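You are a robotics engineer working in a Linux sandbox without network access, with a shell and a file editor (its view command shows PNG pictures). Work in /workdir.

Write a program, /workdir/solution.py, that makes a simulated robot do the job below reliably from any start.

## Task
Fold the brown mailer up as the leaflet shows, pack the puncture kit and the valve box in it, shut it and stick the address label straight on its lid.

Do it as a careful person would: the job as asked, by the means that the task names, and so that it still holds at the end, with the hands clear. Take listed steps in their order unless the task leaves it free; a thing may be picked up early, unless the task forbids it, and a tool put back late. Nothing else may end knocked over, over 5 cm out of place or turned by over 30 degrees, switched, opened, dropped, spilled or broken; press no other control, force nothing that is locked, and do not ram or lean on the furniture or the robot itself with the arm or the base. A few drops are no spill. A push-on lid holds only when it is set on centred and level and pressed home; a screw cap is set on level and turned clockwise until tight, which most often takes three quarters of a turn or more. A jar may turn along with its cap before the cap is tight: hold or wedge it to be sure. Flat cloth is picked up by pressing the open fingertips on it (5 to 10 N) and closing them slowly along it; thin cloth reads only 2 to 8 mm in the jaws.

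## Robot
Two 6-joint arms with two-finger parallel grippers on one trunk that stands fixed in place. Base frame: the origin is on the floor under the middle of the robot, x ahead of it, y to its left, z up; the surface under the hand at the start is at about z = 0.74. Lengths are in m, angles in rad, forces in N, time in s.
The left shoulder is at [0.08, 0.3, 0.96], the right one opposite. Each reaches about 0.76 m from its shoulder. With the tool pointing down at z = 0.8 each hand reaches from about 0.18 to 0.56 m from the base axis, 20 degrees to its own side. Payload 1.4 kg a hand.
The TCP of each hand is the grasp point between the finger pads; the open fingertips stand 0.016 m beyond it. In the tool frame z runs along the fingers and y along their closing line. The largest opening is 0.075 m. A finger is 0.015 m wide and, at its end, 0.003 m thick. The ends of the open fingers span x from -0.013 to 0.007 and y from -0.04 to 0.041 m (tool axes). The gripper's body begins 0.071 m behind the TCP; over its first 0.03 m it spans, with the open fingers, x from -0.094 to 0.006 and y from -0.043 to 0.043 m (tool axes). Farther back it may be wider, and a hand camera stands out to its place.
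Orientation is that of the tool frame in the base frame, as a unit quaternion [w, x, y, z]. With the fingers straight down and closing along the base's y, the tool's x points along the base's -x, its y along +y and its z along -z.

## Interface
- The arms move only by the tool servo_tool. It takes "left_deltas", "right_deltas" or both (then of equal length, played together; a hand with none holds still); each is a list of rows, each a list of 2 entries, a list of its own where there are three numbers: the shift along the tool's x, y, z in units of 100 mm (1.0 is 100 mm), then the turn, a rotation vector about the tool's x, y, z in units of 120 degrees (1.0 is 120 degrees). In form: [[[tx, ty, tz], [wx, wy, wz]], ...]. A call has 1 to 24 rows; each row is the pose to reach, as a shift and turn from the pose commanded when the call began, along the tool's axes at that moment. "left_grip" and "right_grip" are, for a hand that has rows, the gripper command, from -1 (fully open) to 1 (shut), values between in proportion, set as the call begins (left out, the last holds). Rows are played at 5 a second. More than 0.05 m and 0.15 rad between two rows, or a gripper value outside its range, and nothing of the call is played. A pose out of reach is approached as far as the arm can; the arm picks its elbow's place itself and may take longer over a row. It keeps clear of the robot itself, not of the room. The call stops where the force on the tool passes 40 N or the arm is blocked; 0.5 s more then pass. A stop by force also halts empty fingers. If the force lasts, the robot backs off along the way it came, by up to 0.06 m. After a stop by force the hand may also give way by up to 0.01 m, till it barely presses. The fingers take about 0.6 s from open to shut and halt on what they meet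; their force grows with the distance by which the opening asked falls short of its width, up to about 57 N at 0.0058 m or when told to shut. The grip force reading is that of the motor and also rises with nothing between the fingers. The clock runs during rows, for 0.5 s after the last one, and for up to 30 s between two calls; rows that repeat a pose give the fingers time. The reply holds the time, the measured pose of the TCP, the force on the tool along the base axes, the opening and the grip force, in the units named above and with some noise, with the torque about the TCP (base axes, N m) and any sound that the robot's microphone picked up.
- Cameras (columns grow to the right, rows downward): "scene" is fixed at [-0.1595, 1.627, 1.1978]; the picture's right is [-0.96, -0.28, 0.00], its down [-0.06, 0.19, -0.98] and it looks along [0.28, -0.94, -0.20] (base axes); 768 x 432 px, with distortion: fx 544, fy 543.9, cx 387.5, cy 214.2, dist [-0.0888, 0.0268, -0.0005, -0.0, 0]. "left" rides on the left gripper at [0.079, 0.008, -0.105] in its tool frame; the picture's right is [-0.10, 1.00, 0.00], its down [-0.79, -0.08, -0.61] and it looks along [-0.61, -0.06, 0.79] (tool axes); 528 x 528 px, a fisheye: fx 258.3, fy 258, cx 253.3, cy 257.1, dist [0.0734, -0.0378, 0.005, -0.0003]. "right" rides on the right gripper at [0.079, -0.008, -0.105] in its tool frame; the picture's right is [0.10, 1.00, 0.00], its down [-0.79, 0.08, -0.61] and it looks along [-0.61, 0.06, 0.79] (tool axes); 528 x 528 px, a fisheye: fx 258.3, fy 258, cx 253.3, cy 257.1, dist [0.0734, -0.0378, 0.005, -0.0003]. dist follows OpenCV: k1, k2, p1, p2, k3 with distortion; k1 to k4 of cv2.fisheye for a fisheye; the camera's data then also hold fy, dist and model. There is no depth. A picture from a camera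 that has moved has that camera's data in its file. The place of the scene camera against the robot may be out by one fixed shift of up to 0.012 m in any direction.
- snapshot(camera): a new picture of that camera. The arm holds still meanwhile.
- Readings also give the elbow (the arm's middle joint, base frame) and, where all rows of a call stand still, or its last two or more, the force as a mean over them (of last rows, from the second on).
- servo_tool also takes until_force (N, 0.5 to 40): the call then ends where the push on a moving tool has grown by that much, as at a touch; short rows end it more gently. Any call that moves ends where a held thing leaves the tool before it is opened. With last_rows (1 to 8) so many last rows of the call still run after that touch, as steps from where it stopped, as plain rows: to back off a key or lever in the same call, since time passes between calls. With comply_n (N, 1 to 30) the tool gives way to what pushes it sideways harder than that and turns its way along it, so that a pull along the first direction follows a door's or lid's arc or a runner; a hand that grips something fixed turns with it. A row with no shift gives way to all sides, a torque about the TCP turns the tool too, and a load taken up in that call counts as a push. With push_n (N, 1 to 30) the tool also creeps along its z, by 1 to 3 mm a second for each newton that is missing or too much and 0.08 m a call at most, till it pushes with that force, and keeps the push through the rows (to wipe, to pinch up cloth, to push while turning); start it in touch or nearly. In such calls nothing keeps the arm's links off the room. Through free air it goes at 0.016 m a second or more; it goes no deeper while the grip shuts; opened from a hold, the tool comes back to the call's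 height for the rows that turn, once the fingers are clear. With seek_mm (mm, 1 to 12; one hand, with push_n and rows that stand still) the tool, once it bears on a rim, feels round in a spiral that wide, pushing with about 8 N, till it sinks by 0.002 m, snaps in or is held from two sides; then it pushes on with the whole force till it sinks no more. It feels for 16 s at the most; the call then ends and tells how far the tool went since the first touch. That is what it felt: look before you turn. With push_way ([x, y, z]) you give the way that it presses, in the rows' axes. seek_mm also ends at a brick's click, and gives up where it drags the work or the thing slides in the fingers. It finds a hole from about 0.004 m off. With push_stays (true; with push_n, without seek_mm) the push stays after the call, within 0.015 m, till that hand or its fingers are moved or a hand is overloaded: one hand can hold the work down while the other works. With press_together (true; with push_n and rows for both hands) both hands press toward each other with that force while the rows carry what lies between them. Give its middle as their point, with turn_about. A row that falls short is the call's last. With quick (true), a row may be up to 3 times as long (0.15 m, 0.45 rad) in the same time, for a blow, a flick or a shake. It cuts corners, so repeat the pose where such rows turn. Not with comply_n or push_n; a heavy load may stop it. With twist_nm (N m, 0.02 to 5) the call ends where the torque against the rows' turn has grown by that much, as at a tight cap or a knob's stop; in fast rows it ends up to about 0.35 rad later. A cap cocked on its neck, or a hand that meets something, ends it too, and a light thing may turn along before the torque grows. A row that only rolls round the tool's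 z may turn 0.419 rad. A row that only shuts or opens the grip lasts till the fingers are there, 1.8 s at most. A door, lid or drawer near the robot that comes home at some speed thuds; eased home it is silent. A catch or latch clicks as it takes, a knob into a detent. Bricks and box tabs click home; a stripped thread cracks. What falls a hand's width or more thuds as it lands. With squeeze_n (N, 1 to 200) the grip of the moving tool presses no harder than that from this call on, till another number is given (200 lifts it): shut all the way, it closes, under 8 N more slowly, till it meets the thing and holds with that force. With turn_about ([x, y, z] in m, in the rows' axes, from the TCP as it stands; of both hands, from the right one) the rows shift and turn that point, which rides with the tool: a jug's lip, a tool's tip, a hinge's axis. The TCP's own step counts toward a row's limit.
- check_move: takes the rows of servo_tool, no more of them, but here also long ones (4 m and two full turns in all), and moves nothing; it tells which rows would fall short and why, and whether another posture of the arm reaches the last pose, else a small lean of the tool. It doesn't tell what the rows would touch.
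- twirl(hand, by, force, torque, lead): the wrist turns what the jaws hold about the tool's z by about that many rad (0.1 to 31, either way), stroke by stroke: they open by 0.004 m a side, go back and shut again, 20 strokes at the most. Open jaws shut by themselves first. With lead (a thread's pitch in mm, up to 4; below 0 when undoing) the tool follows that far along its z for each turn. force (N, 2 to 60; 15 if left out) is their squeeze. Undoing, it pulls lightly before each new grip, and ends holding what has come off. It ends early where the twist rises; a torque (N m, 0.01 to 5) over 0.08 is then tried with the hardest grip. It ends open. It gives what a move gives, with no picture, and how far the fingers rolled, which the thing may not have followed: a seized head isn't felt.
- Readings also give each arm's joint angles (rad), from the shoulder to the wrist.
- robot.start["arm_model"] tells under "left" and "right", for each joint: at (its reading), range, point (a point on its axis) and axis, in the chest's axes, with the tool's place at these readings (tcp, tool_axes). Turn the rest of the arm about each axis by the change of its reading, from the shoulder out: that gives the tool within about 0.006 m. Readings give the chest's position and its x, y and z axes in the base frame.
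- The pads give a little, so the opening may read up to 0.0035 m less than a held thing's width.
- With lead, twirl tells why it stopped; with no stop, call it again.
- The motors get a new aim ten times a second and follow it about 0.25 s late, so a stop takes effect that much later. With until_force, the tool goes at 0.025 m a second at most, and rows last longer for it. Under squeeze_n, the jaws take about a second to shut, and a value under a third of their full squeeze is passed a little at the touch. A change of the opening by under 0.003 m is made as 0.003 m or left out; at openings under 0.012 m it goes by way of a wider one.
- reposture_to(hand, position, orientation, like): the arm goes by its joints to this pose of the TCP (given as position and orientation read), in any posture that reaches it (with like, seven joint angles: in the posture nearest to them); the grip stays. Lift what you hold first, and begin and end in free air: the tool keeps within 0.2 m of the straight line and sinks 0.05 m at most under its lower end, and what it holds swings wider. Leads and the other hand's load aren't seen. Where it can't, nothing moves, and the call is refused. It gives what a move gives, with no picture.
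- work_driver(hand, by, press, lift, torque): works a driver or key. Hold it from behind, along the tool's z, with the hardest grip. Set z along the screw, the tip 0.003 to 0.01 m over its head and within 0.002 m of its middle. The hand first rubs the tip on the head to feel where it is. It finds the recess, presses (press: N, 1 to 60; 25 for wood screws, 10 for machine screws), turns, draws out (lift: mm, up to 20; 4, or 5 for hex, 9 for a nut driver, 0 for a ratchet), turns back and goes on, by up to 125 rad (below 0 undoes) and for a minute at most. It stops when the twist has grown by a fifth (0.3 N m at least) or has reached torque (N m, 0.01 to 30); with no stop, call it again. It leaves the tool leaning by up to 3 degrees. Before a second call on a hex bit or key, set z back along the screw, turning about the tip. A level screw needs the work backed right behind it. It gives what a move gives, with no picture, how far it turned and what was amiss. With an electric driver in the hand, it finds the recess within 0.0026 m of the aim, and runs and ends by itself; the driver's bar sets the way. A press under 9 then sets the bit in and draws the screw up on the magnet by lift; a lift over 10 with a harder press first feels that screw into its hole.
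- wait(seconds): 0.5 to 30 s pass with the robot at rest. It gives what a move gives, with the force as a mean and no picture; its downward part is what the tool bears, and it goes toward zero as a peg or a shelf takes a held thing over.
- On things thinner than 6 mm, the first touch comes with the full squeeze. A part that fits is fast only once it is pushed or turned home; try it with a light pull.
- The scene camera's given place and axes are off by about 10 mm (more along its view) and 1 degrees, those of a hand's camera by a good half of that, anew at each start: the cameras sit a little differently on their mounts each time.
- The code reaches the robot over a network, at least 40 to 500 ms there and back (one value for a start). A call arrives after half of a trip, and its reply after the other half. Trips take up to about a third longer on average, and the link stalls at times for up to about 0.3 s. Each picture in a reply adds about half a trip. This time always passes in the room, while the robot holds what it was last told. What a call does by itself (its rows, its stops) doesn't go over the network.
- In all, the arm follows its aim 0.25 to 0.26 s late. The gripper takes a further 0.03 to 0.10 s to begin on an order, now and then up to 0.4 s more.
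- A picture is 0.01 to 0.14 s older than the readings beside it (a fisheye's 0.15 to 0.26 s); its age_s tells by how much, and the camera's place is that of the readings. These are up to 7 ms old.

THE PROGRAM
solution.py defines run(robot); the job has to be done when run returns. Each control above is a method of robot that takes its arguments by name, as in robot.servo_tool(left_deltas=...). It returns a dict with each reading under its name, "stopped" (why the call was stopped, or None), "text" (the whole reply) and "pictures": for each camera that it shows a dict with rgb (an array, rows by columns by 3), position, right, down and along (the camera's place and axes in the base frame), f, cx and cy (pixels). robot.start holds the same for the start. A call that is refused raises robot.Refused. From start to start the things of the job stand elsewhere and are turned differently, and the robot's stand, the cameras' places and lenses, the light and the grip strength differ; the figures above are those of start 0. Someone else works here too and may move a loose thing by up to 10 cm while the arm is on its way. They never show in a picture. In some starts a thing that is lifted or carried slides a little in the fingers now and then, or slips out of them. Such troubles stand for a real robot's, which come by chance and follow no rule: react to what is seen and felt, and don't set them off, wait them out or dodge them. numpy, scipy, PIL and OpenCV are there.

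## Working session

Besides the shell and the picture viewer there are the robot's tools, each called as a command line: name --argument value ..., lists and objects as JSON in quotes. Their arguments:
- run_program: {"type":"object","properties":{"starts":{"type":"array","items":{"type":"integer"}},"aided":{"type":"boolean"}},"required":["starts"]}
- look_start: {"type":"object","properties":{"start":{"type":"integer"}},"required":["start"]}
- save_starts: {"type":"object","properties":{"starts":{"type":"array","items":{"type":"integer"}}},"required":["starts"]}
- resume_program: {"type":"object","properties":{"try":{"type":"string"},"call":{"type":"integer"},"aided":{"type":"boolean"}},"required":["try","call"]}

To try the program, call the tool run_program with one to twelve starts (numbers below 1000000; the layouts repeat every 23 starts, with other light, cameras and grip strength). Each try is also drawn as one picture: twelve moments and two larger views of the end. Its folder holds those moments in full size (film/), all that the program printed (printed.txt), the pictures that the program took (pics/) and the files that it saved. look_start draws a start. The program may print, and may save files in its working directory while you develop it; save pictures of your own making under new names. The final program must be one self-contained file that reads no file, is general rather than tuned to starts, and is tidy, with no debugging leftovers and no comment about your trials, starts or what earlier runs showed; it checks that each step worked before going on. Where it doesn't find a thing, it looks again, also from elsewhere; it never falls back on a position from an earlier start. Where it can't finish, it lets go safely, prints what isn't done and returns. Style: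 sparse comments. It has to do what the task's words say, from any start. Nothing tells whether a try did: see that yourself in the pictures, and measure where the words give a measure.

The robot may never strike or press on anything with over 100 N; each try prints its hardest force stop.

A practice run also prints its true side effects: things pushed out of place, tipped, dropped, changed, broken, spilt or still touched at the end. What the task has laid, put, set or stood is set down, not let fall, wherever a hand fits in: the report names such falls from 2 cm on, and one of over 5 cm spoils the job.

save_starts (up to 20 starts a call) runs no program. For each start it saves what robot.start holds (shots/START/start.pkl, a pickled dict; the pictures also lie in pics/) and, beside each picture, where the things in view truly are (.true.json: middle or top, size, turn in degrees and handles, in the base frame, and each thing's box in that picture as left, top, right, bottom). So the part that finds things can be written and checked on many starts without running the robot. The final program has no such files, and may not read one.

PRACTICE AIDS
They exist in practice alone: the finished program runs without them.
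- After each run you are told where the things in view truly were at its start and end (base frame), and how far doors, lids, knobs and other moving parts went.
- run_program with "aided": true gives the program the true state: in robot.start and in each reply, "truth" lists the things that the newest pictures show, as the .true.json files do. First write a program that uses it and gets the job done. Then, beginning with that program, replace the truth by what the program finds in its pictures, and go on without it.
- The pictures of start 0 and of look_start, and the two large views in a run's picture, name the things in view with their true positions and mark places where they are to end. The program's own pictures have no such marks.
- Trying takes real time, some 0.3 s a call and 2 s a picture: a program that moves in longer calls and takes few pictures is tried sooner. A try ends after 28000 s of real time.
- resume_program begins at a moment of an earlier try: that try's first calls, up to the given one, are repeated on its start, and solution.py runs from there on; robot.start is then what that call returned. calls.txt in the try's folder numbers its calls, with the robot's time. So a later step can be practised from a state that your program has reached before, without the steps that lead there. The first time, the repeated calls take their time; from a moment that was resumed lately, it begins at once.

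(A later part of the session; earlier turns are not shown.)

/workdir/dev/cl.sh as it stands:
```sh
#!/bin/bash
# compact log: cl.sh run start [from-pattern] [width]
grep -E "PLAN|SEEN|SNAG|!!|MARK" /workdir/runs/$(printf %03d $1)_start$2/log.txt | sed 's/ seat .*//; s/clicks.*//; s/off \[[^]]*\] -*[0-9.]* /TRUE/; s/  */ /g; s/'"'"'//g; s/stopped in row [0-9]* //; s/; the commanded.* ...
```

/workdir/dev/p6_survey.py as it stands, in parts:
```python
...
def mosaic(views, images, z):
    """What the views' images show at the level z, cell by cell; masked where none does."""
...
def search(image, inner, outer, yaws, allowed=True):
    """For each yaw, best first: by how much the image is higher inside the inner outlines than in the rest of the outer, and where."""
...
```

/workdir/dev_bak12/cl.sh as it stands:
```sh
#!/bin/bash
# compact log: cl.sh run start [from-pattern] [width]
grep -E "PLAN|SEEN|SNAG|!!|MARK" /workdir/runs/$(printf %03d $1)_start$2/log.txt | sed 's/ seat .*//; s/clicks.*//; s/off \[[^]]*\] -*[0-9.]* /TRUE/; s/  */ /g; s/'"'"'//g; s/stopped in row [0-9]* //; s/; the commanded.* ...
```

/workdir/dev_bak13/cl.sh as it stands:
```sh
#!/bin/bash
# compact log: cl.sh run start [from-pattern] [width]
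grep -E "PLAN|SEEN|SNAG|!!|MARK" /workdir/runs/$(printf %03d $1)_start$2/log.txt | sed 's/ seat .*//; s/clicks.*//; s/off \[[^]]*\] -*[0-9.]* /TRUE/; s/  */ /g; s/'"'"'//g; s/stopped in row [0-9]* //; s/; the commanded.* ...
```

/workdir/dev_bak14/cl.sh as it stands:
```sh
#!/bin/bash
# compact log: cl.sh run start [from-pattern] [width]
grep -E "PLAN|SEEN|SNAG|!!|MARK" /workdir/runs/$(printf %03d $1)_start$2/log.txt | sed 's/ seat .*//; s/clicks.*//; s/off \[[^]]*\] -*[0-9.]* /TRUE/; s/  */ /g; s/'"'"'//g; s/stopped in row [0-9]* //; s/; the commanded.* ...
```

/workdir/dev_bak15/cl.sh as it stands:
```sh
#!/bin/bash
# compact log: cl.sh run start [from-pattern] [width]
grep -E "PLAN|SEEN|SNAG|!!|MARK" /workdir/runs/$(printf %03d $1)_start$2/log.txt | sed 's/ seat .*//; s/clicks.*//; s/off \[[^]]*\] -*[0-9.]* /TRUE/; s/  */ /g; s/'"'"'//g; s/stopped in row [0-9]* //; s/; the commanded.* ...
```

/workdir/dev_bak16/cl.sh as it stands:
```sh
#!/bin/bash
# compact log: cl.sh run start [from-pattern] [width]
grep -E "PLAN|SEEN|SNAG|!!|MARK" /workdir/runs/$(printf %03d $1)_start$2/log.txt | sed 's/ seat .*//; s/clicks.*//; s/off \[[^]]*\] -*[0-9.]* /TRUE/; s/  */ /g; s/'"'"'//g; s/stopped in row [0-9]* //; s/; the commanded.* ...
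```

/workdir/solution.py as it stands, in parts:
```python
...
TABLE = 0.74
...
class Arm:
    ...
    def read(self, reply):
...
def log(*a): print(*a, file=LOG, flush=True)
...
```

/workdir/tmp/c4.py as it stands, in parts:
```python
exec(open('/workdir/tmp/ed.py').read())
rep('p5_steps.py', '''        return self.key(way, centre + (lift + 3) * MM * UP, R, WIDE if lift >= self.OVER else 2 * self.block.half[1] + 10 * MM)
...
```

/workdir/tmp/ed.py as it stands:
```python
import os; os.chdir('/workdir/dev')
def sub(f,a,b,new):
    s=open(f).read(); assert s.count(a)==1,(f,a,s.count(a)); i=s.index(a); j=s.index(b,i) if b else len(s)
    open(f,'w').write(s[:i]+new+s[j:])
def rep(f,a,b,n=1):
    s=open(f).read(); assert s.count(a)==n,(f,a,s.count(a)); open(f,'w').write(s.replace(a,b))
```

resume_program --try "085_start65" --call 402 --aided true

```text
start 65: the program ran to its end; ended at 1513 s after 183 calls; force stops 0; side effects: none; picture: runs/088_start65/film.png
truly, at the start (base frame, m): brown mailer middle [0.457, 0.023, 0.741], turned 153.0 degrees; puncture kit middle [0.224, 0.216, 0.748], turned 170.0 degrees; brown mailer inside top [0.455, 0.02, 0.743], turned 153.0 degrees; valve box middle [0.263, 0.34, 0.748], turned -77.0 degrees; address label middle [0.317, -0.369, 0.815], turned -106.0 degrees; brown mailer right lid wing middle [0.295, -0.095, 0.741], turned to 0.0 degrees (shut 90.0, open 0.0); brown mailer lid middle [0.378, -0.135, 0.741], turned to -0.0 degrees (shut 90.0, open 0.0); brown mailer right front ear middle [0.4, 0.149, 0.741], turned to -0.0 degrees (shut 90.0, open 0.0); brown mailer tuck flap middle [0.341, -0.21, 0.741], turned to -0.0 degrees (shut 90.0, open 0.0); brown mailer right inner wall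 middle [0.303, 0.1, 0.741], turned to 0.0 degrees (shut 90.0, open 0.0); brown mailer right wall top middle [0.33, 0.086, 0.741], turned to 0.0 degrees (shut 90.0, open 0.0); brown mailer right back ear middle [0.322, -0.008, 0.741], turned to 0.0 degrees (shut 90.0, open 0.0); brown mailer back wall middle [0.417, -0.057, 0.741], turned to -0.0 degrees (shut 90.0, open 0.0); brown mailer right outer wall middle [0.358, 0.073, 0.741], turned to 0.0 degrees (shut 90.0, open 0.0); brown mailer left lid wing middle [0.46, -0.177, 0.741], turned to 0.0 degrees (shut 90.0, open 0.0); brown mailer front wall middle [0.497, 0.102, 0.741], turned to 0.0 degrees (shut 90.0, open 0.0)
truly, at the end (base frame, m): brown mailer middle [0.418, 0.041, 0.741], turned -90.0 degrees; puncture kit middle [0.358, 0.47, 0.748], turned -173.0 degrees; brown mailer inside top [0.422, 0.041, 0.743], turned -90.0 degrees; valve box middle [0.263, 0.34, 0.748], turned -77.0 degrees; address label middle [0.317, -0.369, 0.815], turned -106.0 degrees; label feeder middle [0.342, -0.376, 0.777], turned -106.0 degrees; brown mailer left inner wall middle [0.419, 0.213, 0.742], turned to -0.0 degrees (shut 90.0, open 0.0); brown mailer left lid wing middle [0.485, 0.132, 0.858], turned to 0.0 degrees (shut 90.0, open 0.0); brown mailer left wall top middle [0.419, 0.183, 0.742], turned to -0.0 degrees (shut 90.0, open 0.0); brown mailer left front ear middle [0.383, 0.12, 0.769], turned to 91.2 degrees (shut 90.0, open 0.0); brown mailer left outer wall middle [0.419, 0.152, 0.742], turned to 0.5 degrees (shut 90.0, open 0.0); brown mailer left back ear middle [0.454, 0.123, 0.769], turned to 84.5 degrees (shut 90.0, open 0.0); brown mailer tuck flap middle [0.488, 0.04, 0.94], turned to -1.3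 degrees (shut 90.0, open 0.0); brown mailer front wall middle [0.356, 0.041, 0.769], turned to 87.9 degrees (shut 90.0, open 0.0); brown mailer lid middle [0.484, 0.04, 0.856], turned to -0.4 degrees (shut 90.0, open 0.0); brown mailer right lid wing middle [0.486, -0.052, 0.858], turned to -6.8 degrees (shut 90.0, open 0.0)
truly, parts that move: brown mailer right lid wing turns from 90 (shut) to 0 (open) degrees: 0 at the start, -54.3 to 117.6 on the way, -6.8 at the end; brown mailer lid turns from 90 (shut) to 0 (open) degrees: -0 at the start, -0.6 to 7.6 on the way, -0.4 at the end; brown mailer right front ear turns from 90 (shut) to 0 (open) degrees: -0 at the start, -2 to 156.5 on the way, 89.5 at the end; brown mailer tuck flap turns from 90 (shut) to 0 (open) degrees: -0 at the start, -1.5 to 2 on the way, -1.3 at the end; brown mailer right inner wall turns from 90 (shut) to 0 (open) degrees: 0 at the start, 0 to 110.2 on the way, 96.6 at the end; brown mailer right wall top turns from 90 (shut) to 0 (open) degrees: 0 at the start, 0 to 96.6 on the way, 82.6 at the end; brown mailer right back ear turns from 90 (shut) to 0 (open) degrees: 0 at the start, -34.3 to 148.4 on the way, 89.5 at the end; brown mailer back wall turns from 90 (shut) to 0 (open) degrees: -0 at the start, -0 to 149.5 on the way, 88 at the end
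done 20 ["the mailer isn't folded", "the puncture kit isn't packed", "the valve box isn't packed", "the lid isn't shut", "the label isn't stuck on straight"] None
```

```bash
cd /workdir/dev; ./cl.sh 88 65 | cut -c1-260
```

```text
 Carry 15.5  =>  0.96 [348.8 51.2 273.3] {} TRUE{} 
m15@421 Unbend wing_r 16.0 r =>  0.95 [352.4 48.8 272.8] {tuck: -2, wing_r: -7} TRUE{} 
m16@462 Pinch back_ear_l 5.6 l =>  0.91 [354.4 46.9 274.7] {back: 90, back_ear_l: 84} TRUE{} 
m17@482 Carry 21.0  =>  0.97 [417.7 41.8 270.5] {back_ear_r: 84} TRUE{top_r: (-4, 0)} 
m18@501 Roll inner_r 22.1 r | !! (right hand): the held thing left the tool | !! (right hand): the held thing left the tool | !! (right hand): the held thing left the tool | !! None [heard: click, click] | !! (right hand
m19@568 Seat top_r 24.9 r =>  0.97 [416.2 44.7 270.3] {} TRUE{wing_r: (-10, -7), top_l: (-3, 0), inner_l: (3, 0)} 
m20@582
```

```bash
cd /workdir/dev; rm -rf ../dev_bak17; cp -r ../dev ../dev_bak17; sed -n '/^def blank_poses/,/^def /p' p6_survey.py; cat final.sh; ./final.sh; wc ../solution.py
```

```text
def blank_poses(views):
    """The likeliest poses of the flat blank."""
    wider = [outline + 0.03 * np.sign(outline - outline.mean(0)) for outline in OUTLINES]
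    votes = [cv2.resize(view.votes, view.clear.shape) for view in views]
    poses = []
    for score, pose in search(mosaic(views, votes, TABLE).filled(0), OUTLINES, wider, np.arange(-180, 180, 5)):
        if all(travel(pose, other) > 0.06 for other in poses):
            log("  blank", score)  # DEV
            poses.append(pose)
    return poses[:4]


def box_colour(view, name):
#!/bin/bash
cd /workdir/dev
cat p[1-9]_*.py final_main.py | grep -v '# DEV$' > ../solution.py
python3 - <<'PY'
import ast,builtins,collections
src=open('/workdir/solution.py').read(); t=ast.parse(src)
loads=collections.Counter(); defs=set(); attrs_set=set()
for n in ast.walk(t):
    if isinstance(n,ast.Name):
        if isinstance(n.ctx,ast.Load): loads[n.id]+=1
        else: defs.add(n.id)
    elif isinstance(n,ast.Attribute):
        if isinstance(n.ctx,ast.Load): loads[n.attr]+=1
        else: attrs_set.add(n.attr)
    elif isinstance(n,(ast.FunctionDef,ast.ClassDef)): defs.add(n.name)
    elif isinstance(n,ast.alias): defs.add((n.asname or n.name))
    elif isinstance(n,ast.arg): defs.add(n.arg)
    elif isinstance(n,ast.ExceptHandler) and n.name: defs.add(n.name)
print('unused',sorted(d for d in defs|attrs_set if not loads[d] and not d.startswith('_')))
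print('undefined',sorted({n.id for n in ast.walk(t) if isinstance(n,ast.Name) and isinstance(n.ctx,ast.Load)}-defs-set(dir(builtins))))
for f in ast.walk(t):
    if isinstance(f,ast.FunctionDef):
        st={n.id for n in ast.walk(f) if isinstance(n,ast.Name) and isinstance(n.ctx,ast.Store)}
        ld={n.id for n in ast.walk(f) if isinstance(n,ast.Name) and isinstance(n.ctx,ast.Load)}
        if st-ld-{'_'}: print('  unused local',f.name,st-ld-{'_'})
print(len(src.splitlines()),'lines, longest',max(map(len,src.splitlines())))
PY
unused []
undefined []
  unused local blank_poses {'score'}
2846 lines, longest 159
  2846  17744 142968 ../solution.py
```

```bash
cd /workdir/dev; python3 - <<'EOF'
exec(open('/workdir/tmp/ed.py').read())
rep('p6_survey.py','for score, pose in search(mosaic(views, votes, TABLE)','for _, pose in search(mosaic(views, votes, TABLE)')
rep('p6_survey.py','            log("  blank", score)  # DEV\n','')
EOF
./final.sh; head -30 ../solution.py; grep -n "#" ../solution.py | wc -l; grep -n -i "truth\|pickle\|open(\|debug" ../solution.py | head
```

```text
unused []
undefined []
2846 lines, longest 159
"""Fold the mailer, pack it, shut it and label it."""
import re
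from collections import Counter, namedtuple
from contextlib import suppress
from copy import copy
from functools import cached_property, partial
from heapq import heappop, heappush
from itertools import product

import cv2
import numpy as np
from scipy.ndimage import map_coordinates
from scipy.optimize import minimize
from scipy.sparse import coo_matrix
from scipy.sparse.csgraph import dijkstra
from scipy.spatial.transform import Rotation

MM = 1e-3
TABLE = 0.74
HANDS = ("left", "right")
UP = np.array([0.0, 0.0, 1.0])
DOWN = np.diag([-1.0, 1.0, -1.0])
SLACK = np.zeros((2, 3))


class Snag(Exception):
    """A move didn't go as planned."""


class Moved(Snag):
36
```

run_program --starts '[69,51,56,57,59,60,63,64,94,75,84,88]' --aided false

```text
start 69: the program ran to its end; ended at 2784 s after 1073 calls; force stops 0; side effects: none; picture: runs/089_start69/film.png
truly, at the start (base frame, m): brown mailer middle [0.346, 0.094, 0.741], turned -104.0 degrees; puncture kit middle [0.233, 0.359, 0.748], turned 91.0 degrees; brown mailer inside top [0.35, 0.093, 0.743], turned -104.0 degrees; valve box middle [0.433, 0.349, 0.748], turned -11.0 degrees; address label middle [0.428, -0.119, 0.815], turned -107.0 degrees; brown mailer right wall top middle [0.31, -0.044, 0.741], turned to 0.0 degrees (shut 90.0, open 0.0); brown mailer right outer wall middle [0.318, -0.014, 0.741], turned to 0.0 degrees (shut 90.0, open 0.0); brown mailer right front ear middle [0.234, 0.012, 0.741], turned to -0.0 degrees (shut 90.0, open 0.0); brown mailer right inner wall middle [0.303, -0.073, 0.741], turned to 0.0 degrees (shut 90.0, open 0.0); brown mailer right back ear middle [0.404, -0.032, 0.741], turned to 0.0 degrees (shut 90.0, open 0.0); brown mailer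 front wall middle [0.26, 0.116, 0.741], turned to 0.0 degrees (shut 90.0, open 0.0); label feeder middle [0.453, -0.127, 0.777], turned -107.0 degrees; brown mailer back wall middle [0.432, 0.071, 0.741], turned to -0.0 degrees (shut 90.0, open 0.0); brown mailer left inner wall middle [0.389, 0.26, 0.741], turned to 0.0 degrees (shut 90.0, open 0.0); brown mailer left front ear middle [0.288, 0.219, 0.741], turned to -0.0 degrees (shut 90.0, open 0.0); brown mailer left wall top middle [0.381, 0.231, 0.741], turned to 0.0 degrees (shut 90.0, open 0.0)
truly, at the end (base frame, m): address label middle [0.371, 0.056, 0.796], turned -89.0 degrees; brown mailer left wall top middle [0.366, 0.154, 0.797], turned to 88.2 degrees (shut 90.0, open 0.0); brown mailer left outer wall middle [0.366, 0.158, 0.769], turned to 89.5 degrees (shut 90.0, open 0.0); brown mailer left inner wall middle [0.366, 0.15, 0.77], turned to 91.1 degrees (shut 90.0, open 0.0); brown mailer left lid wing middle [0.366, 0.144, 0.774], turned to 94.9 degrees (shut 90.0, open 0.0); brown mailer lid middle [0.369, 0.074, 0.794], turned to 91.1 degrees (shut 90.0, open 0.0); brown mailer front wall middle [0.307, 0.073, 0.769], turned to 89.3 degrees (shut 90.0, open 0.0); label feeder middle [0.453, -0.127, 0.777], turned -107.0 degrees; brown mailer back wall middle [0.429, 0.076, 0.769], turned to 91.1 degrees (shut 90.0, open 0.0); brown mailer right wall top middle [0.37, -0.006, 0.796], turned to 93.6 degrees (shut 90.0, open 0.0); brown mailer right outer wall middle [0.37, -0.009, 0.769], turned to 89.5 degrees (shut 90.0, open 0.0); brown mailer right lid wing middle [0.37, 0.004, 0.774], turned to 93.9 degrees (shut 90.0, open 0.0); brown mailer right inner wall middle [0.37, -0.002, 0.769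], turned to 85.7 degrees (shut 90.0, open 0.0)
truly, parts that move: brown mailer right wall top turns from 90 (shut) to 0 (open) degrees: 0 at the start, -0.3 to 98.5 on the way, 93.6 at the end; brown mailer right outer wall turns from 90 (shut) to 0 (open) degrees: 0 at the start, 0 to 90.5 on the way, 89.5 at the end; brown mailer right front ear turns from 90 (shut) to 0 (open) degrees: -0 at the start, -5.8 to 160.1 on the way, 89.5 at the end; brown mailer right inner wall turns from 90 (shut) to 0 (open) degrees: 0 at the start, -0.1 to 110.1 on the way, 85.7 at the end; brown mailer right back ear turns from 90 (shut) to 0 (open) degrees: 0 at the start, -69.6 to 150.7 on the way, 89.5 at the end; brown mailer front wall turns from 90 (shut) to 0 (open) degrees: 0 at the start, 0 to 137.4 on the way, 89.3 at the end; brown mailer back wall turns from 90 (shut) to 0 (open) degrees: -0 at the start, -0 to 159.5 on the way, 91.1 at the end; brown mailer left inner wall turns from 90 (shut) to 0 (open) degrees: 0 at the start, -0.1 to 108.4 on the way, 91.1 at the end
trying again: moved puncture kit
trying again: moved valve box
trying again: snag the side won't roll

start 51: the program ran to its end; ended at 2332 s after 923 calls; force stops 0; side effects: none; picture: runs/089_start51/film.png
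truly, at the start (base frame, m): brown mailer middle [0.301, 0.09, 0.741], turned -167.0 degrees; puncture kit middle [0.268, 0.28, 0.748], turned 99.0 degrees; brown mailer inside top [0.302, 0.086, 0.743], turned -167.0 degrees; valve box middle [0.468, 0.365, 0.748], turned 43.0 degrees; address label middle [0.409, -0.286, 0.815], turned -63.0 degrees; brown mailer right back ear middle [0.217, -0.019, 0.741], turned to 0.0 degrees (shut 90.0, open 0.0); brown mailer right lid wing middle [0.252, -0.104, 0.741], turned to 0.0 degrees (shut 90.0, open 0.0); brown mailer back wall middle [0.321, 0.004, 0.741], turned to -0.0 degrees (shut 90.0, open 0.0); brown mailer lid middle [0.341, -0.081, 0.741], turned to -0.0 degrees (shut 90.0, open 0.0); brown mailer right outer wall middle [0.193, 0.065, 0.741], turned to 0.0 degrees (shut 90.0, open 0.0); brown mailer right wall top middle [0.163, 0.058, 0.741], turned to -0.0 degrees (shut 90.0, open 0.0); brown mailer front wall middle [0.281, 0.177, 0.741], turned to 0.0 degrees (shut 90.0, open 0.0); brown mailer tuck flap middle [0.36, -0.163, 0.741], turned to -0.0 degrees (shut 90.0, open 0.0); brown mailer right inner wall middle [0.133, 0.051, 0.741], turned to -0.0 degrees (shut 90.0, open 0.0); brown mailer left lid wing middle [0.431, -0.062, 0.741], turned to 0.0 degrees (shut 90.0, open 0.0); brown mailer left front ear middle [0.385, 0.2, 0.741], turned to -0.0 degrees (shut 90.0, open 0.0)
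truly, at the end (base frame, m): brown mailer inside top [0.379, 0.039, 0.743], turned -82.0 degrees; address label middle [0.379, 0.02, 0.796], turned -83.0 degrees; label feeder middle [0.432, -0.274, 0.777], turned -63.0 degrees; brown mailer left wall top middle [0.364, 0.118, 0.797], turned to 83.5 degrees (shut 90.0, open 0.0); brown mailer left outer wall middle [0.364, 0.121, 0.769], turned to 89.5 degrees (shut 90.0, open 0.0); brown mailer left inner wall middle [0.365, 0.114, 0.77], turned to 95.7 degrees (shut 90.0, open 0.0); brown mailer left lid wing middle [0.365, 0.109, 0.774], turned to 92.3 degrees (shut 90.0, open 0.0); brown mailer lid middle [0.375, 0.039, 0.794], turned to 91.1 degrees (shut 90.0, open 0.0); brown mailer right wall top middle [0.385, -0.041, 0.796], turned to 92.6 degrees (shut 90.0, open 0.0); brown mailer front wall middle [0.314, 0.031, 0.769], turned to 89.4 degrees (shut 90.0, open 0.0); brown mailer tuck flap middle [0.317, 0.031, 0.768], turned to 88.4 degrees (shut 90.0, open 0.0); brown mailer right outer wall middle [0.386, -0.044, 0.769], turned to 89.5 degrees (shut 90.0, open 0.0); brown mailer right inner wall middle [0.385, -0.037, 0.769], turned to 86.7 degrees (shut 90.0, open 0.0); brown mailer right lid wing middle [0.384, -0.031, 0.774], turned to 96.0 degrees (shut 90.0, open 0.0); brown mailer back wall middle [0.435, 0.047, 0.769], turned to 91.1 degrees (shut 90.0, open 0.0); mailer leaflet middle [0.671, -0.291, 0.873], turned -88.0 degrees
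truly, parts that move: brown mailer right back ear turns from 90 (shut) to 0 (open) degrees: 0 at the start, -71.2 to 150.3 on the way, 89.5 at the end; brown mailer right lid wing turns from 90 (shut) to 0 (open) degrees: 0 at the start, -0.6 to 161.5 on the way, 96 at the end; brown mailer back wall turns from 90 (shut) to 0 (open) degrees: -0 at the start, -0 to 160 on the way, 91.1 at the end; brown mailer lid turns from 90 (shut) to 0 (open) degrees: -0 at the start, -1.8 to 91.5 on the way, 91.1 at the end; brown mailer right outer wall turns from 90 (shut) to 0 (open) degrees: 0 at the start, 0 to 90.5 on the way, 89.5 at the end; brown mailer right wall top turns from 90 (shut) to 0 (open) degrees: -0 at the start, -0.3 to 99.1 on the way, 92.6 at the end; brown mailer front wall turns from 90 (shut) to 0 (open) degrees: 0 at the start, 0 to 138.8 on the way, 89.4 at the end; brown mailer tuck flap turns from 90 (shut) to 0 (open) degrees: -0 at the start, -4 to 130.7 on the way, 88.4 at the end

start 56: the program ran to its end; ended at 2196 s after 890 calls; force stops 0; side effects: none; picture: runs/089_start56/film.png
truly, at the start (base frame, m): brown mailer middle [0.295, -0.01, 0.741], turned -76.0 degrees; puncture kit middle [0.27, 0.328, 0.748], turned -108.0 degrees; brown mailer inside top [0.299, -0.009, 0.743], turned -76.0 degrees; valve box middle [0.44, 0.347, 0.748], turned 3.0 degrees; address label middle [0.356, -0.334, 0.815], turned -101.0 degrees; brown mailer right outer wall middle [0.321, -0.118, 0.741], turned to 0.0 degrees (shut 90.0, open 0.0); brown mailer right wall top middle [0.329, -0.148, 0.741], turned to 0.0 degrees (shut 90.0, open 0.0); brown mailer right inner wall middle [0.336, -0.177, 0.741], turned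 to 0.0 degrees (shut 90.0, open 0.0); brown mailer right front ear middle [0.235, -0.135, 0.741], turned to -0.0 degrees (shut 90.0, open 0.0); brown mailer right back ear middle [0.406, -0.093, 0.741], turned to 0.0 degrees (shut 90.0, open 0.0); brown mailer front wall middle [0.209, -0.031, 0.741], turned to 0.0 degrees (shut 90.0, open 0.0); brown mailer back wall middle [0.381, 0.011, 0.741], turned to -0.0 degrees (shut 90.0, open 0.0); brown mailer left inner wall middle [0.254, 0.157, 0.741], turned to 0.0 degrees (shut 90.0, open 0.0); brown mailer left wall top middle [0.261, 0.127, 0.741], turned to 0.0 degrees (shut 90.0, open 0.0); brown mailer left outer wall middle [0.268, 0.098, 0.741], turned to 0.0 degrees (shut 90.0, open 0.0); brown mailer left back ear middle [0.354, 0.115, 0.741], turned to 0.0 degrees (shut 90.0, open 0.0)
truly, at the end (base frame, m): brown mailer middle [0.368, 0.024, 0.741], turned -101.0 degrees; brown mailer inside top [0.372, 0.023, 0.743], turned -101.0 degrees; address label middle [0.367, 0.004, 0.796], turned -101.0 degrees; label feeder middle [0.382, -0.339, 0.777], turned -101.0 degrees; brown mailer left wall top middle [0.383, 0.102, 0.797], turned to 85.6 degrees (shut 90.0, open 0.0); brown mailer left front ear middle [0.349, 0.109, 0.768], turned to 89.5 degrees (shut 90.0, open 0.0); brown mailer left outer wall middle [0.384, 0.106, 0.769], turned to 89.5 degrees (shut 90.0, open 0.0); brown mailer left inner wall middle [0.382, 0.099, 0.77], turned to 93.6 degrees (shut 90.0, open 0.0); brown mailer left lid wing middle [0.381, 0.093, 0.774], turned to 95.1 degrees (shut 90.0, open 0.0); brown mailer right wall top middle [0.354, -0.055, 0.797], turned to 83.6 degrees (shut 90.0, open 0.0); brown mailer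 right outer wall middle [0.353, -0.059, 0.769], turned to 89.5 degrees (shut 90.0, open 0.0); brown mailer right front ear middle [0.32, -0.049, 0.768], turned to 89.5 degrees (shut 90.0, open 0.0); brown mailer right inner wall middle [0.354, -0.052, 0.77], turned to 95.6 degrees (shut 90.0, open 0.0); brown mailer front wall middle [0.308, 0.035, 0.769], turned to 89.4 degrees (shut 90.0, open 0.0); brown mailer right lid wing middle [0.355, -0.046, 0.774], turned to 92.1 degrees (shut 90.0, open 0.0); brown mailer tuck flap middle [0.311, 0.034, 0.768], turned to 88.4 degrees (shut 90.0, open 0.0)
truly, parts that move: brown mailer right outer wall turns from 90 (shut) to 0 (open) degrees: 0 at the start, 0 to 90.5 on the way, 89.5 at the end; brown mailer right wall top turns from 90 (shut) to 0 (open) degrees: 0 at the start, 0 to 99 on the way, 83.6 at the end; brown mailer right inner wall turns from 90 (shut) to 0 (open) degrees: 0 at the start, 0 to 110 on the way, 95.6 at the end; brown mailer right front ear turns from 90 (shut) to 0 (open) degrees: -0 at the start, -5.2 to 158.1 on the way, 89.5 at the end; brown mailer right back ear turns from 90 (shut) to 0 (open) degrees: 0 at the start, -59.7 to 149.9 on the way, 89.5 at the end; brown mailer front wall turns from 90 (shut) to 0 (open) degrees: 0 at the start, 0 to 137.1 on the way, 89.4 at the end; brown mailer back wall turns from 90 (shut) to 0 (open) degrees: -0 at the start, -0 to 156.5 on the way, 91.1 at the end; brown mailer left inner wall turns from 90 (shut) to 0 (open) degrees: 0 at the start, 0 to 108.9 on the way, 93.6 at the end
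trying again: missing valve box

start 57: the program ran to its end; ended at 2088 s after 852 calls; force stops 0; side effects: none; picture: runs/089_start57/film.png
truly, at the start (base frame, m): brown mailer middle [0.424, 0.072, 0.741], turned -54.0 degrees; puncture kit middle [0.521, 0.362, 0.748], turned -148.0 degrees; brown mailer inside top [0.427, 0.074, 0.743], turned -54.0 degrees; valve box middle [0.385, 0.418, 0.748], turned -23.0 degrees; address label middle [0.335, -0.277, 0.815], turned -100.0 degrees; brown mailer front wall middle [0.352, 0.02, 0.741], turned to 0.0 degrees (shut 90.0, open 0.0); brown mailer left inner wall middle [0.323, 0.211, 0.741], turned to 0.0 degrees (shut 90.0, open 0.0); brown mailer right front ear middle [0.416, -0.066, 0.741], turned to -0.0 degrees (shut 90.0, open 0.0); brown mailer left front ear middle [0.29, 0.107, 0.741], turned to -0.0 degrees (shut 90.0, open 0.0); brown mailer left wall top middle [0.34, 0.187, 0.741], turned to 0.0 degrees (shut 90.0, open 0.0); brown mailer left back ear middle [0.432, 0.21, 0.741], turned to 0.0 degrees (shut 90.0, open 0.0); brown mailer left outer wall middle [0.359, 0.162, 0.741], turned to 0.0 degrees (shut 90.0, open 0.0); brown mailer left lid wing middle [0.514, 0.251, 0.741], turned to 0.0 degrees (shut 90.0, open 0.0); brown mailer right outer wall middle [0.489, -0.018, 0.741], turned to 0.0 degrees (shut 90.0, open 0.0); label feeder middle [0.361, -0.282, 0.777], turned -100.0 degrees; brown mailer right wall top middle [0.507, -0.043, 0.741], turned to 0.0 degrees (shut 90.0, open 0.0)
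truly, at the end (base frame, m): brown mailer inside top [0.385, 0.021, 0.743], turned -98.0 degrees; address label middle [0.382, 0.002, 0.796], turned -97.0 degrees; label feeder middle [0.361, -0.282, 0.777], turned -100.0 degrees; brown mailer left wall top middle [0.392, 0.101, 0.797], turned to 82.0 degrees (shut 90.0, open 0.0); brown mailer left front ear middle [0.358, 0.105, 0.768], turned to 89.5 degrees (shut 90.0, open 0.0); brown mailer left outer wall middle [0.392, 0.104, 0.769], turned to 89.5 degrees (shut 90.0, open 0.0); brown mailer left inner wall middle [0.391, 0.097, 0.77], turned to 97.2 degrees (shut 90.0, open 0.0); brown mailer left lid wing middle [0.39, 0.09, 0.774], turned to 97.7 degrees (shut 90.0, open 0.0); brown mailer right wall top middle [0.37, -0.058, 0.796], turned to 92.6 degrees (shut 90.0, open 0.0); brown mailer right front ear middle [0.336, -0.053, 0.768], turned to 89.5 degrees (shut 90.0, open 0.0); brown mailer right outer wall middle [0.37, -0.061, 0.769], turned to 89.5 degrees (shut 90.0, open 0.0); brown mailer right inner wall middle [0.371, -0.054, 0.769], turned to 86.7 degrees (shut 90.0, open 0.0); brown mailer right lid wing middle [0.371, -0.048, 0.774], turned to 95.7 degrees (shut 90.0, open 0.0); brown mailer front wall middle [0.32, 0.03, 0.769], turned to 89.4 degrees (shut 90.0, open 0.0); brown mailer tuck flap middle [0.323, 0.029, 0.768], turned to 88.4 degrees (shut 90.0, open 0.0); brown mailer lid middle [0.382, 0.021, 0.794], turned to 91.1 degrees (shut 90.0, open 0.0)
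truly, parts that move: brown mailer front wall turns from 90 (shut) to 0 (open) degrees: 0 at the start, 0 to 142.3 on the way, 89.4 at the end; brown mailer left inner wall turns from 90 (shut) to 0 (open) degrees: 0 at the start, 0 to 108.5 on the way, 97.2 at the end; brown mailer right front ear turns from 90 (shut) to 0 (open) degrees: -0 at the start, -17 to 151.7 on the way, 89.5 at the end; brown mailer left front ear turns from 90 (shut) to 0 (open) degrees: -0 at the start, -17 to 160.9 on the way, 89.5 at the end; brown mailer left wall top turns from 90 (shut) to 0 (open) degrees: 0 at the start, -0.1 to 99.2 on the way, 82 at the end; brown mailer left back ear turns from 90 (shut) to 0 (open) degrees: 0 at the start, -71.3 to 154.9 on the way, 89.6 at the end; brown mailer left outer wall turns from 90 (shut) to 0 (open) degrees: 0 at the start, 0 to 90.5 on the way, 89.5 at the end; brown mailer left lid wing turns from 90 (shut) to 0 (open) degrees: 0 at the start, 0 to 165.8 on the way, 97.7 at the end

start 59: the program ran to its end; ended at 2105 s after 881 calls; force stops 0; side effects: none; picture: runs/089_start59/film.png
truly, at the start (base frame, m): brown mailer middle [0.39, -0.017, 0.741], turned -42.0 degrees; puncture kit middle [0.247, 0.293, 0.748], turned 168.0 degrees; brown mailer inside top [0.393, -0.014, 0.743], turned -42.0 degrees; valve box middle [0.396, 0.38, 0.748], turned 95.0 degrees; address label middle [0.316, -0.325, 0.815], turned -114.0 degrees; brown mailer left front ear middle [0.252, -0.011, 0.741], turned to -0.0 degrees (shut 90.0, open 0.0); brown mailer front wall middle [0.331, -0.083, 0.741], turned to 0.0 degrees (shut 90.0, open 0.0); brown mailer left back ear middle [0.368, 0.12, 0.741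], turned to 0.0 degrees (shut 90.0, open 0.0); brown mailer left lid wing middle [0.439, 0.178, 0.741], turned to 0.0 degrees (shut 90.0, open 0.0); brown mailer left inner wall middle [0.261, 0.097, 0.741], turned to 0.0 degrees (shut 90.0, open 0.0); brown mailer left wall top middle [0.284, 0.077, 0.741], turned to 0.0 degrees (shut 90.0, open 0.0); brown mailer left outer wall middle [0.307, 0.057, 0.741], turned to 0.0 degrees (shut 90.0, open 0.0); brown mailer right front ear middle [0.412, -0.154, 0.741], turned to -0.0 degrees (shut 90.0, open 0.0); brown mailer lid middle [0.507, 0.115, 0.741], turned to -0.0 degrees (shut 90.0, open 0.0); brown mailer back wall middle [0.449, 0.05, 0.741], turned to -0.0 degrees (shut 90.0, open 0.0); brown mailer right outer wall middle [0.473, -0.091, 0.741], turned to 0.0 degrees (shut 90.0, open 0.0)
truly, at the end (base frame, m): address label middle [0.397, 0.018, 0.796], turned -83.0 degrees; label feeder middle [0.34, -0.335, 0.777], turned -114.0 degrees; brown mailer left wall top middle [0.387, 0.117, 0.797], turned to 86.2 degrees (shut 90.0, open 0.0); brown mailer left front ear middle [0.353, 0.113, 0.768], turned to 89.5 degrees (shut 90.0, open 0.0); brown mailer left outer wall middle [0.387, 0.12, 0.769], turned to 89.5 degrees (shut 90.0, open 0.0); brown mailer left inner wall middle [0.387, 0.113, 0.77], turned to 93.0 degrees (shut 90.0, open 0.0); brown mailer left lid wing middle [0.388, 0.106, 0.774], turned to 95.9 degrees (shut 90.0, open 0.0); brown mailer lid middle [0.397, 0.037, 0.794], turned to 91.0 degrees (shut 90.0, open 0.0); brown mailer front wall middle [0.335, 0.03, 0.769], turned to 89.3 degrees (shut 90.0, open 0.0); brown mailer tuck flap middle [0.338, 0.03, 0.768], turned to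 88.5 degrees (shut 90.0, open 0.0); brown mailer right wall top middle [0.406, -0.043, 0.796], turned to 92.5 degrees (shut 90.0, open 0.0); brown mailer right front ear middle [0.371, -0.047, 0.768], turned to 89.5 degrees (shut 90.0, open 0.0); brown mailer right outer wall middle [0.406, -0.046, 0.769], turned to 89.5 degrees (shut 90.0, open 0.0); brown mailer right inner wall middle [0.405, -0.039, 0.769], turned to 86.7 degrees (shut 90.0, open 0.0); brown mailer right lid wing middle [0.404, -0.033, 0.774], turned to 94.6 degrees (shut 90.0, open 0.0); brown mailer back wall middle [0.457, 0.044, 0.769], turned to 91.2 degrees (shut 90.0, open 0.0)
truly, parts that move: brown mailer left front ear turns from 90 (shut) to 0 (open) degrees: -0 at the start, -6.9 to 154.5 on the way, 89.5 at the end; brown mailer front wall turns from 90 (shut) to 0 (open) degrees: 0 at the start, 0 to 138 on the way, 89.3 at the end; brown mailer left back ear turns from 90 (shut) to 0 (open) degrees: 0 at the start, -46.4 to 150.8 on the way, 89.5 at the end; brown mailer left lid wing turns from 90 (shut) to 0 (open) degrees: 0 at the start, -1.1 to 161 on the way, 95.9 at the end; brown mailer left inner wall turns from 90 (shut) to 0 (open) degrees: 0 at the start, 0 to 109.4 on the way, 93 at the end; brown mailer left wall top turns from 90 (shut) to 0 (open) degrees: 0 at the start, 0 to 99 on the way, 86.2 at the end; brown mailer left outer wall turns from 90 (shut) to 0 (open) degrees: 0 at the start, 0 to 90.5 on the way, 89.5 at the end; brown mailer right front ear turns from 90 (shut) to 0 (open) degrees: -0 at the start, -6.9 to 155.7 on the way, 89.5 at the end
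trying again: moved puncture kit

start 60: the program ran to its end; ended at 2236 s after 920 calls; force stops 0; side effects: none; picture: runs/089_start60/film.png
truly, at the start (base frame, m): brown mailer middle [0.361, 0.111, 0.741], turned -132.0 degrees; puncture kit middle [0.262, 0.457, 0.748], turned -169.0 degrees; brown mailer inside top [0.364, 0.109, 0.743], turned -132.0 degrees; valve box middle [0.319, 0.336, 0.748], turned 156.0 degrees; address label middle [0.37, -0.273, 0.815], turned -68.0 degrees; brown mailer right wall top middle [0.267, 0.005, 0.741], turned to 0.0 degrees (shut 90.0, open 0.0); brown mailer right outer wall middle [0.287, 0.029, 0.741], turned to 0.0 degrees (shut 90.0, open 0.0); brown mailer right inner wall middle [0.246, -0.017, 0.741], turned to 0.0 degrees (shut 90.0, open 0.0); brown mailer right back ear middle [0.355, -0.027, 0.741], turned to 0.0 degrees (shut 90.0, open 0.0); brown mailer right front ear middle [0.224, 0.09, 0.741], turned to -0.0 degrees (shut 90.0, open 0.0); brown mailer left front ear middle [0.367, 0.25, 0.741], turned to -0.0 degrees (shut 90.0, open 0.0); brown mailer back wall middle [0.428, 0.052, 0.741], turned to -0.0 degrees (shut 90.0, open 0.0); brown mailer front wall middle [0.295, 0.17, 0.741], turned to 0.0 degrees (shut 90.0, open 0.0); brown mailer right lid wing middle [0.433, -0.076, 0.741], turned to 0.0 degrees (shut 90.0, open 0.0); brown mailer lid middle [0.493, -0.006, 0.741], turned to -0.0 degrees (shut 90.0, open 0.0); brown mailer left outer wall middle [0.435, 0.194, 0.741], turned to 0.0 degrees (shut 90.0, open 0.0)
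truly, at the end (base frame, m): brown mailer middle [0.376, 0.026, 0.741], turned -97.0 degrees; brown mailer inside top [0.38, 0.025, 0.743], turned -97.0 degrees; address label middle [0.376, 0.007, 0.796], turned -97.0 degrees; label feeder middle [0.394, -0.263, 0.777], turned -68.0 degrees; brown mailer left wall top middle [0.385, 0.105, 0.797], turned to 86.9 degrees (shut 90.0, open 0.0); brown mailer left front ear middle [0.351, 0.109, 0.768], turned to 89.5 degrees (shut 90.0, open 0.0); brown mailer left outer wall middle [0.386, 0.108, 0.769], turned to 89.5 degrees (shut 90.0, open 0.0); brown mailer left inner wall middle [0.385, 0.101, 0.77], turned to 92.4 degrees (shut 90.0, open 0.0); brown mailer left lid wing middle [0.384, 0.095, 0.774], turned to 97.0 degrees (shut 90.0, open 0.0); brown mailer right wall top middle [0.366, -0.054, 0.796], turned to 92.6 degrees (shut 90.0, open 0.0); brown mailer right front ear middle [0.332, -0.05, 0.768], turned to 89.5 degrees (shut 90.0, open 0.0); brown mailer right outer wall middle [0.366, -0.057, 0.769], turned to 89.5 degrees (shut 90.0, open 0.0); brown mailer right inner wall middle [0.367, -0.05, 0.769], turned to 86.7 degrees (shut 90.0, open 0.0); brown mailer right lid wing middle [0.367, -0.045, 0.774], turned to 93.8 degrees (shut 90.0, open 0.0); brown mailer front wall middle [0.314, 0.033, 0.769], turned to 89.4 degrees (shut 90.0, open 0.0); brown mailer tuck flap middle [0.317, 0.032, 0.768], turned to 88.4 degrees (shut 90.0, open 0.0)
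truly, parts that move: brown mailer right wall top turns from 90 (shut) to 0 (open) degrees: 0 at the start, 0 to 97.9 on the way, 92.6 at the end; brown mailer right outer wall turns from 90 (shut) to 0 (open) degrees: 0 at the start, 0 to 90.5 on the way, 89.5 at the end; brown mailer right inner wall turns from 90 (shut) to 0 (open) degrees: 0 at the start, 0 to 110.4 on the way, 86.7 at the end; brown mailer right back ear turns from 90 (shut) to 0 (open) degrees: 0 at the start, -62.1 to 151.2 on the way, 89.5 at the end; brown mailer right front ear turns from 90 (shut) to 0 (open) degrees: -0 at the start, -8 to 152.9 on the way, 89.5 at the end; brown mailer left front ear turns from 90 (shut) to 0 (open) degrees: -0 at the start, -8 to 154.2 on the way, 89.5 at the end; brown mailer back wall turns from 90 (shut) to 0 (open) degrees: -0 at the start, -0 to 157.2 on the way, 91.1 at the end; brown mailer front wall turns from 90 (shut) to 0 (open) degrees: 0 at the start, 0 to 138.5 on the way, 89.4 at the end
trying again: moved valve box
trying again: moved valve box
trying again: snag stopped in row 10 (left hand): the held thing left the tool; the commanded pose is now the measured one

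start 63: the program ran to its end; ended at 2370 s after 943 calls; force stops 0; side effects: none; picture: runs/089_start63/film.png
truly, at the start (base frame, m): brown mailer middle [0.366, 0.132, 0.741], turned 158.0 degrees; puncture kit middle [0.24, 0.413, 0.748], turned -143.0 degrees; brown mailer inside top [0.364, 0.128, 0.743], turned 158.0 degrees; valve box middle [0.381, 0.346, 0.748], turned 74.0 degrees; address label middle [0.271, -0.234, 0.815], turned -117.0 degrees; brown mailer lid middle [0.3, -0.032, 0.741], turned to -0.0 degrees (shut 90.0, open 0.0); brown mailer right lid wing middle [0.214, 0.001, 0.741], turned to 0.0 degrees (shut 90.0, open 0.0); brown mailer back wall middle [0.333, 0.049, 0.741], turned to -0.0 degrees (shut 90.0, open 0.0); brown mailer right back ear middle [0.234, 0.09, 0.741], turned to 0.0 degrees (shut 90.0, open 0.0); brown mailer right front ear middle [0.298, 0.253, 0.741], turned to -0.0 degrees (shut 90.0, open 0.0); brown mailer tuck flap middle [0.269, -0.109, 0.741], turned to -0.0 degrees (shut 90.0, open 0.0); brown mailer left lid wing middle [0.385, -0.067, 0.741], turned to 0.0 degrees (shut 90.0, open 0.0); brown mailer right outer wall middle [0.262, 0.173, 0.741], turned to 0.0 degrees (shut 90.0, open 0.0); brown mailer left back ear middle [0.433, 0.011, 0.741], turned to 0.0 degrees (shut 90.0, open 0.0); brown mailer right wall top middle [0.234, 0.185, 0.741], turned to 0.0 degrees (shut 90.0, open 0.0); brown mailer front wall middle [0.398, 0.215, 0.741], turned to 0.0 degrees (shut 90.0, open 0.0)
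truly, at the end (base frame, m): address label middle [0.434, 0.086, 0.796], turned -58.0 degrees; label feeder middle [0.294, -0.246, 0.777], turned -117.0 degrees; brown mailer left wall top middle [0.38, 0.173, 0.797], turned to 87.2 degrees (shut 90.0, open 0.0); brown mailer left outer wall middle [0.378, 0.175, 0.769], turned to 89.5 degrees (shut 90.0, open 0.0); brown mailer left inner wall middle [0.382, 0.169, 0.77], turned to 92.0 degrees (shut 90.0, open 0.0); brown mailer left lid wing middle [0.385, 0.164, 0.774], turned to 96.7 degrees (shut 90.0, open 0.0); brown mailer left back ear middle [0.408, 0.191, 0.767], turned to 89.5 degrees (shut 90.0, open 0.0); brown mailer lid middle [0.424, 0.105, 0.794], turned to 91.2 degrees (shut 90.0, open 0.0); brown mailer tuck flap middle [0.374, 0.073, 0.768], turned to 88.3 degrees (shut 90.0, open 0.0); brown mailer front wall middle [0.371, 0.072, 0.769], turned to 89.4 degrees (shut 90.0, open 0.0); brown mailer back wall middle [0.475, 0.138, 0.769], turned to 91.0 degrees (shut 90.0, open 0.0); mailer leaflet middle [0.633, -0.268, 0.873], turned -108.0 degrees; brown mailer right wall top middle [0.467, 0.038, 0.796], turned to 92.7 degrees (shut 90.0, open 0.0); brown mailer right lid wing middle [0.461, 0.045, 0.774], turned to 93.0 degrees (shut 90.0, open 0.0); brown mailer right inner wall middle [0.465, 0.041, 0.769], turned to 86.6 degrees (shut 90.0, open 0.0); brown mailer right outer wall middle [0.468, 0.035, 0.769], turned to 89.5 degrees (shut 90.0, open 0.0)
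truly, parts that move: brown mailer lid turns from 90 (shut) to 0 (open) degrees: -0 at the start, -4.3 to 91.5 on the way, 91.2 at the end; brown mailer right lid wing turns from 90 (shut) to 0 (open) degrees: 0 at the start, 0 to 156.6 on the way, 93 at the end; brown mailer back wall turns from 90 (shut) to 0 (open) degrees: -0 at the start, -0 to 160.8 on the way, 91 at the end; brown mailer right back ear turns from 90 (shut) to 0 (open) degrees: 0 at the start, -73.7 to 155.5 on the way, 89.5 at the end; brown mailer right front ear turns from 90 (shut) to 0 (open) degrees: -0 at the start, -5.4 to 153.4 on the way, 89.5 at the end; brown mailer tuck flap turns from 90 (shut) to 0 (open) degrees: -0 at the start, -5.4 to 129.7 on the way, 88.3 at the end; brown mailer left lid wing turns from 90 (shut) to 0 (open) degrees: 0 at the start, 0 to 162.4 on the way, 96.7 at the end; brown mailer right outer wall turns from 90 (shut) to 0 (open) degrees: 0 at the start, -0.1 to 90.5 on the way, 89.5 at the end
trying again: snag out of reach

start 64: the program ran to its end; ended at 2449 s after 871 calls; force stops 1, the hardest at 40 N; side effects: none; picture: runs/089_start64/film.png
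truly, at the start (base frame, m): brown mailer middle [0.366, 0.101, 0.741], turned 163.0 degrees; puncture kit middle [0.329, 0.413, 0.748], turned 132.0 degrees; brown mailer inside top [0.365, 0.098, 0.743], turned 163.0 degrees; valve box middle [0.477, 0.403, 0.748], turned -118.0 degrees; address label middle [0.432, -0.251, 0.815], turned -115.0 degrees; brown mailer right lid wing middle [0.226, -0.042, 0.741], turned to 0.0 degrees (shut 90.0, open 0.0); brown mailer lid middle [0.315, -0.067, 0.741], turned to -0.0 degrees (shut 90.0, open 0.0); brown mailer back wall middle [0.34, 0.016, 0.741], turned to -0.0 degrees (shut 90.0, open 0.0); brown mailer right back ear middle [0.238, 0.048, 0.741], turned to 0.0 degrees (shut 90.0, open 0.0); brown mailer right front ear middle [0.289, 0.216, 0.741], turned to -0.0 degrees (shut 90.0, open 0.0); brown mailer tuck flap middle [0.291, -0.148, 0.741], turned to -0.0 degrees (shut 90.0, open 0.0); brown mailer front wall middle [0.392, 0.186, 0.741], turned to 0.0 degrees (shut 90.0, open 0.0); brown mailer left lid wing middle [0.403, -0.096, 0.741], turned to 0.0 degrees (shut 90.0, open 0.0); brown mailer right outer wall middle [0.26, 0.134, 0.741], turned to 0.0 degrees (shut 90.0, open 0.0); brown mailer left back ear middle [0.443, -0.014, 0.741], turned to 0.0 degrees (shut 90.0, open 0.0); brown mailer right wall top middle [0.23, 0.143, 0.741], turned to 0.0 degrees (shut 90.0, open 0.0)
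truly, at the end (base frame, m): brown mailer middle [0.39, 0.028, 0.741], turned -97.0 degrees; brown mailer inside top [0.394, 0.027, 0.743], turned -97.0 degrees; address label middle [0.392, 0.007, 0.796], turned -97.0 degrees; label feeder middle [0.455, -0.262, 0.777], turned -115.0 degrees; brown mailer left wall top middle [0.4, 0.107, 0.797], turned to 85.8 degrees (shut 90.0, open 0.0); brown mailer left outer wall middle [0.401, 0.111, 0.769], turned to 89.5 degrees (shut 90.0, open 0.0); brown mailer left inner wall middle [0.4, 0.103, 0.77], turned to 93.5 degrees (shut 90.0, open 0.0); brown mailer left lid wing middle [0.399, 0.096, 0.774], turned to 99.4 degrees (shut 90.0, open 0.0); brown mailer right wall top middle [0.381, -0.052, 0.796], turned to 92.6 degrees (shut 90.0, open 0.0); brown mailer left back ear middle [0.434, 0.103, 0.767], turned to 89.5 degrees (shut 90.0, open 0.0); brown mailer right outer wall middle [0.38, -0.055, 0.769], turned to 89.5 degrees (shut 90.0, open 0.0); brown mailer right inner wall middle [0.381, -0.048, 0.769], turned to 86.7 degrees (shut 90.0, open 0.0); brown mailer front wall middle [0.329, 0.035, 0.769], turned to 89.4 degrees (shut 90.0, open 0.0); brown mailer right lid wing middle [0.382, -0.043, 0.774], turned to 93.5 degrees (shut 90.0, open 0.0); brown mailer lid middle [0.391, 0.028, 0.794], turned to 91.4 degrees (shut 90.0, open 0.0); brown mailer back wall middle [0.451, 0.02, 0.769], turned to 90.9 degrees (shut 90.0, open 0.0)
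truly, parts that move: brown mailer right lid wing turns from 90 (shut) to 0 (open) degrees: 0 at the start, 0 to 156.8 on the way, 93.5 at the end; brown mailer lid turns from 90 (shut) to 0 (open) degrees: -0 at the start, -3.4 to 91.5 on the way, 91.4 at the end; brown mailer back wall turns from 90 (shut) to 0 (open) degrees: -0 at the start, -0 to 153.3 on the way, 90.9 at the end; brown mailer right back ear turns from 90 (shut) to 0 (open) degrees: 0 at the start, -48.1 to 150 on the way, 89.5 at the end; brown mailer right front ear turns from 90 (shut) to 0 (open) degrees: -0 at the start, -8.7 to 155.1 on the way, 89.5 at the end; brown mailer tuck flap turns from 90 (shut) to 0 (open) degrees: -0 at the start, -4.6 to 117 on the way, 88.2 at the end; brown mailer front wall turns from 90 (shut) to 0 (open) degrees: 0 at the start, 0 to 138.8 on the way, 89.4 at the end; brown mailer left lid wing turns from 90 (shut) to 0 (open) degrees: 0 at the start, 0 to 167.2 on the way, 99.4 at the end
trying again: snag stopped in row 8 (left hand): the force on the tool passed its limit at 40 N (the readings are from after the stop); the commanded pose is now the measured one

start 94: the program ran to its end; ended at 1919 s after 789 calls; force stops 0; side effects: none; picture: runs/089_start94/film.png
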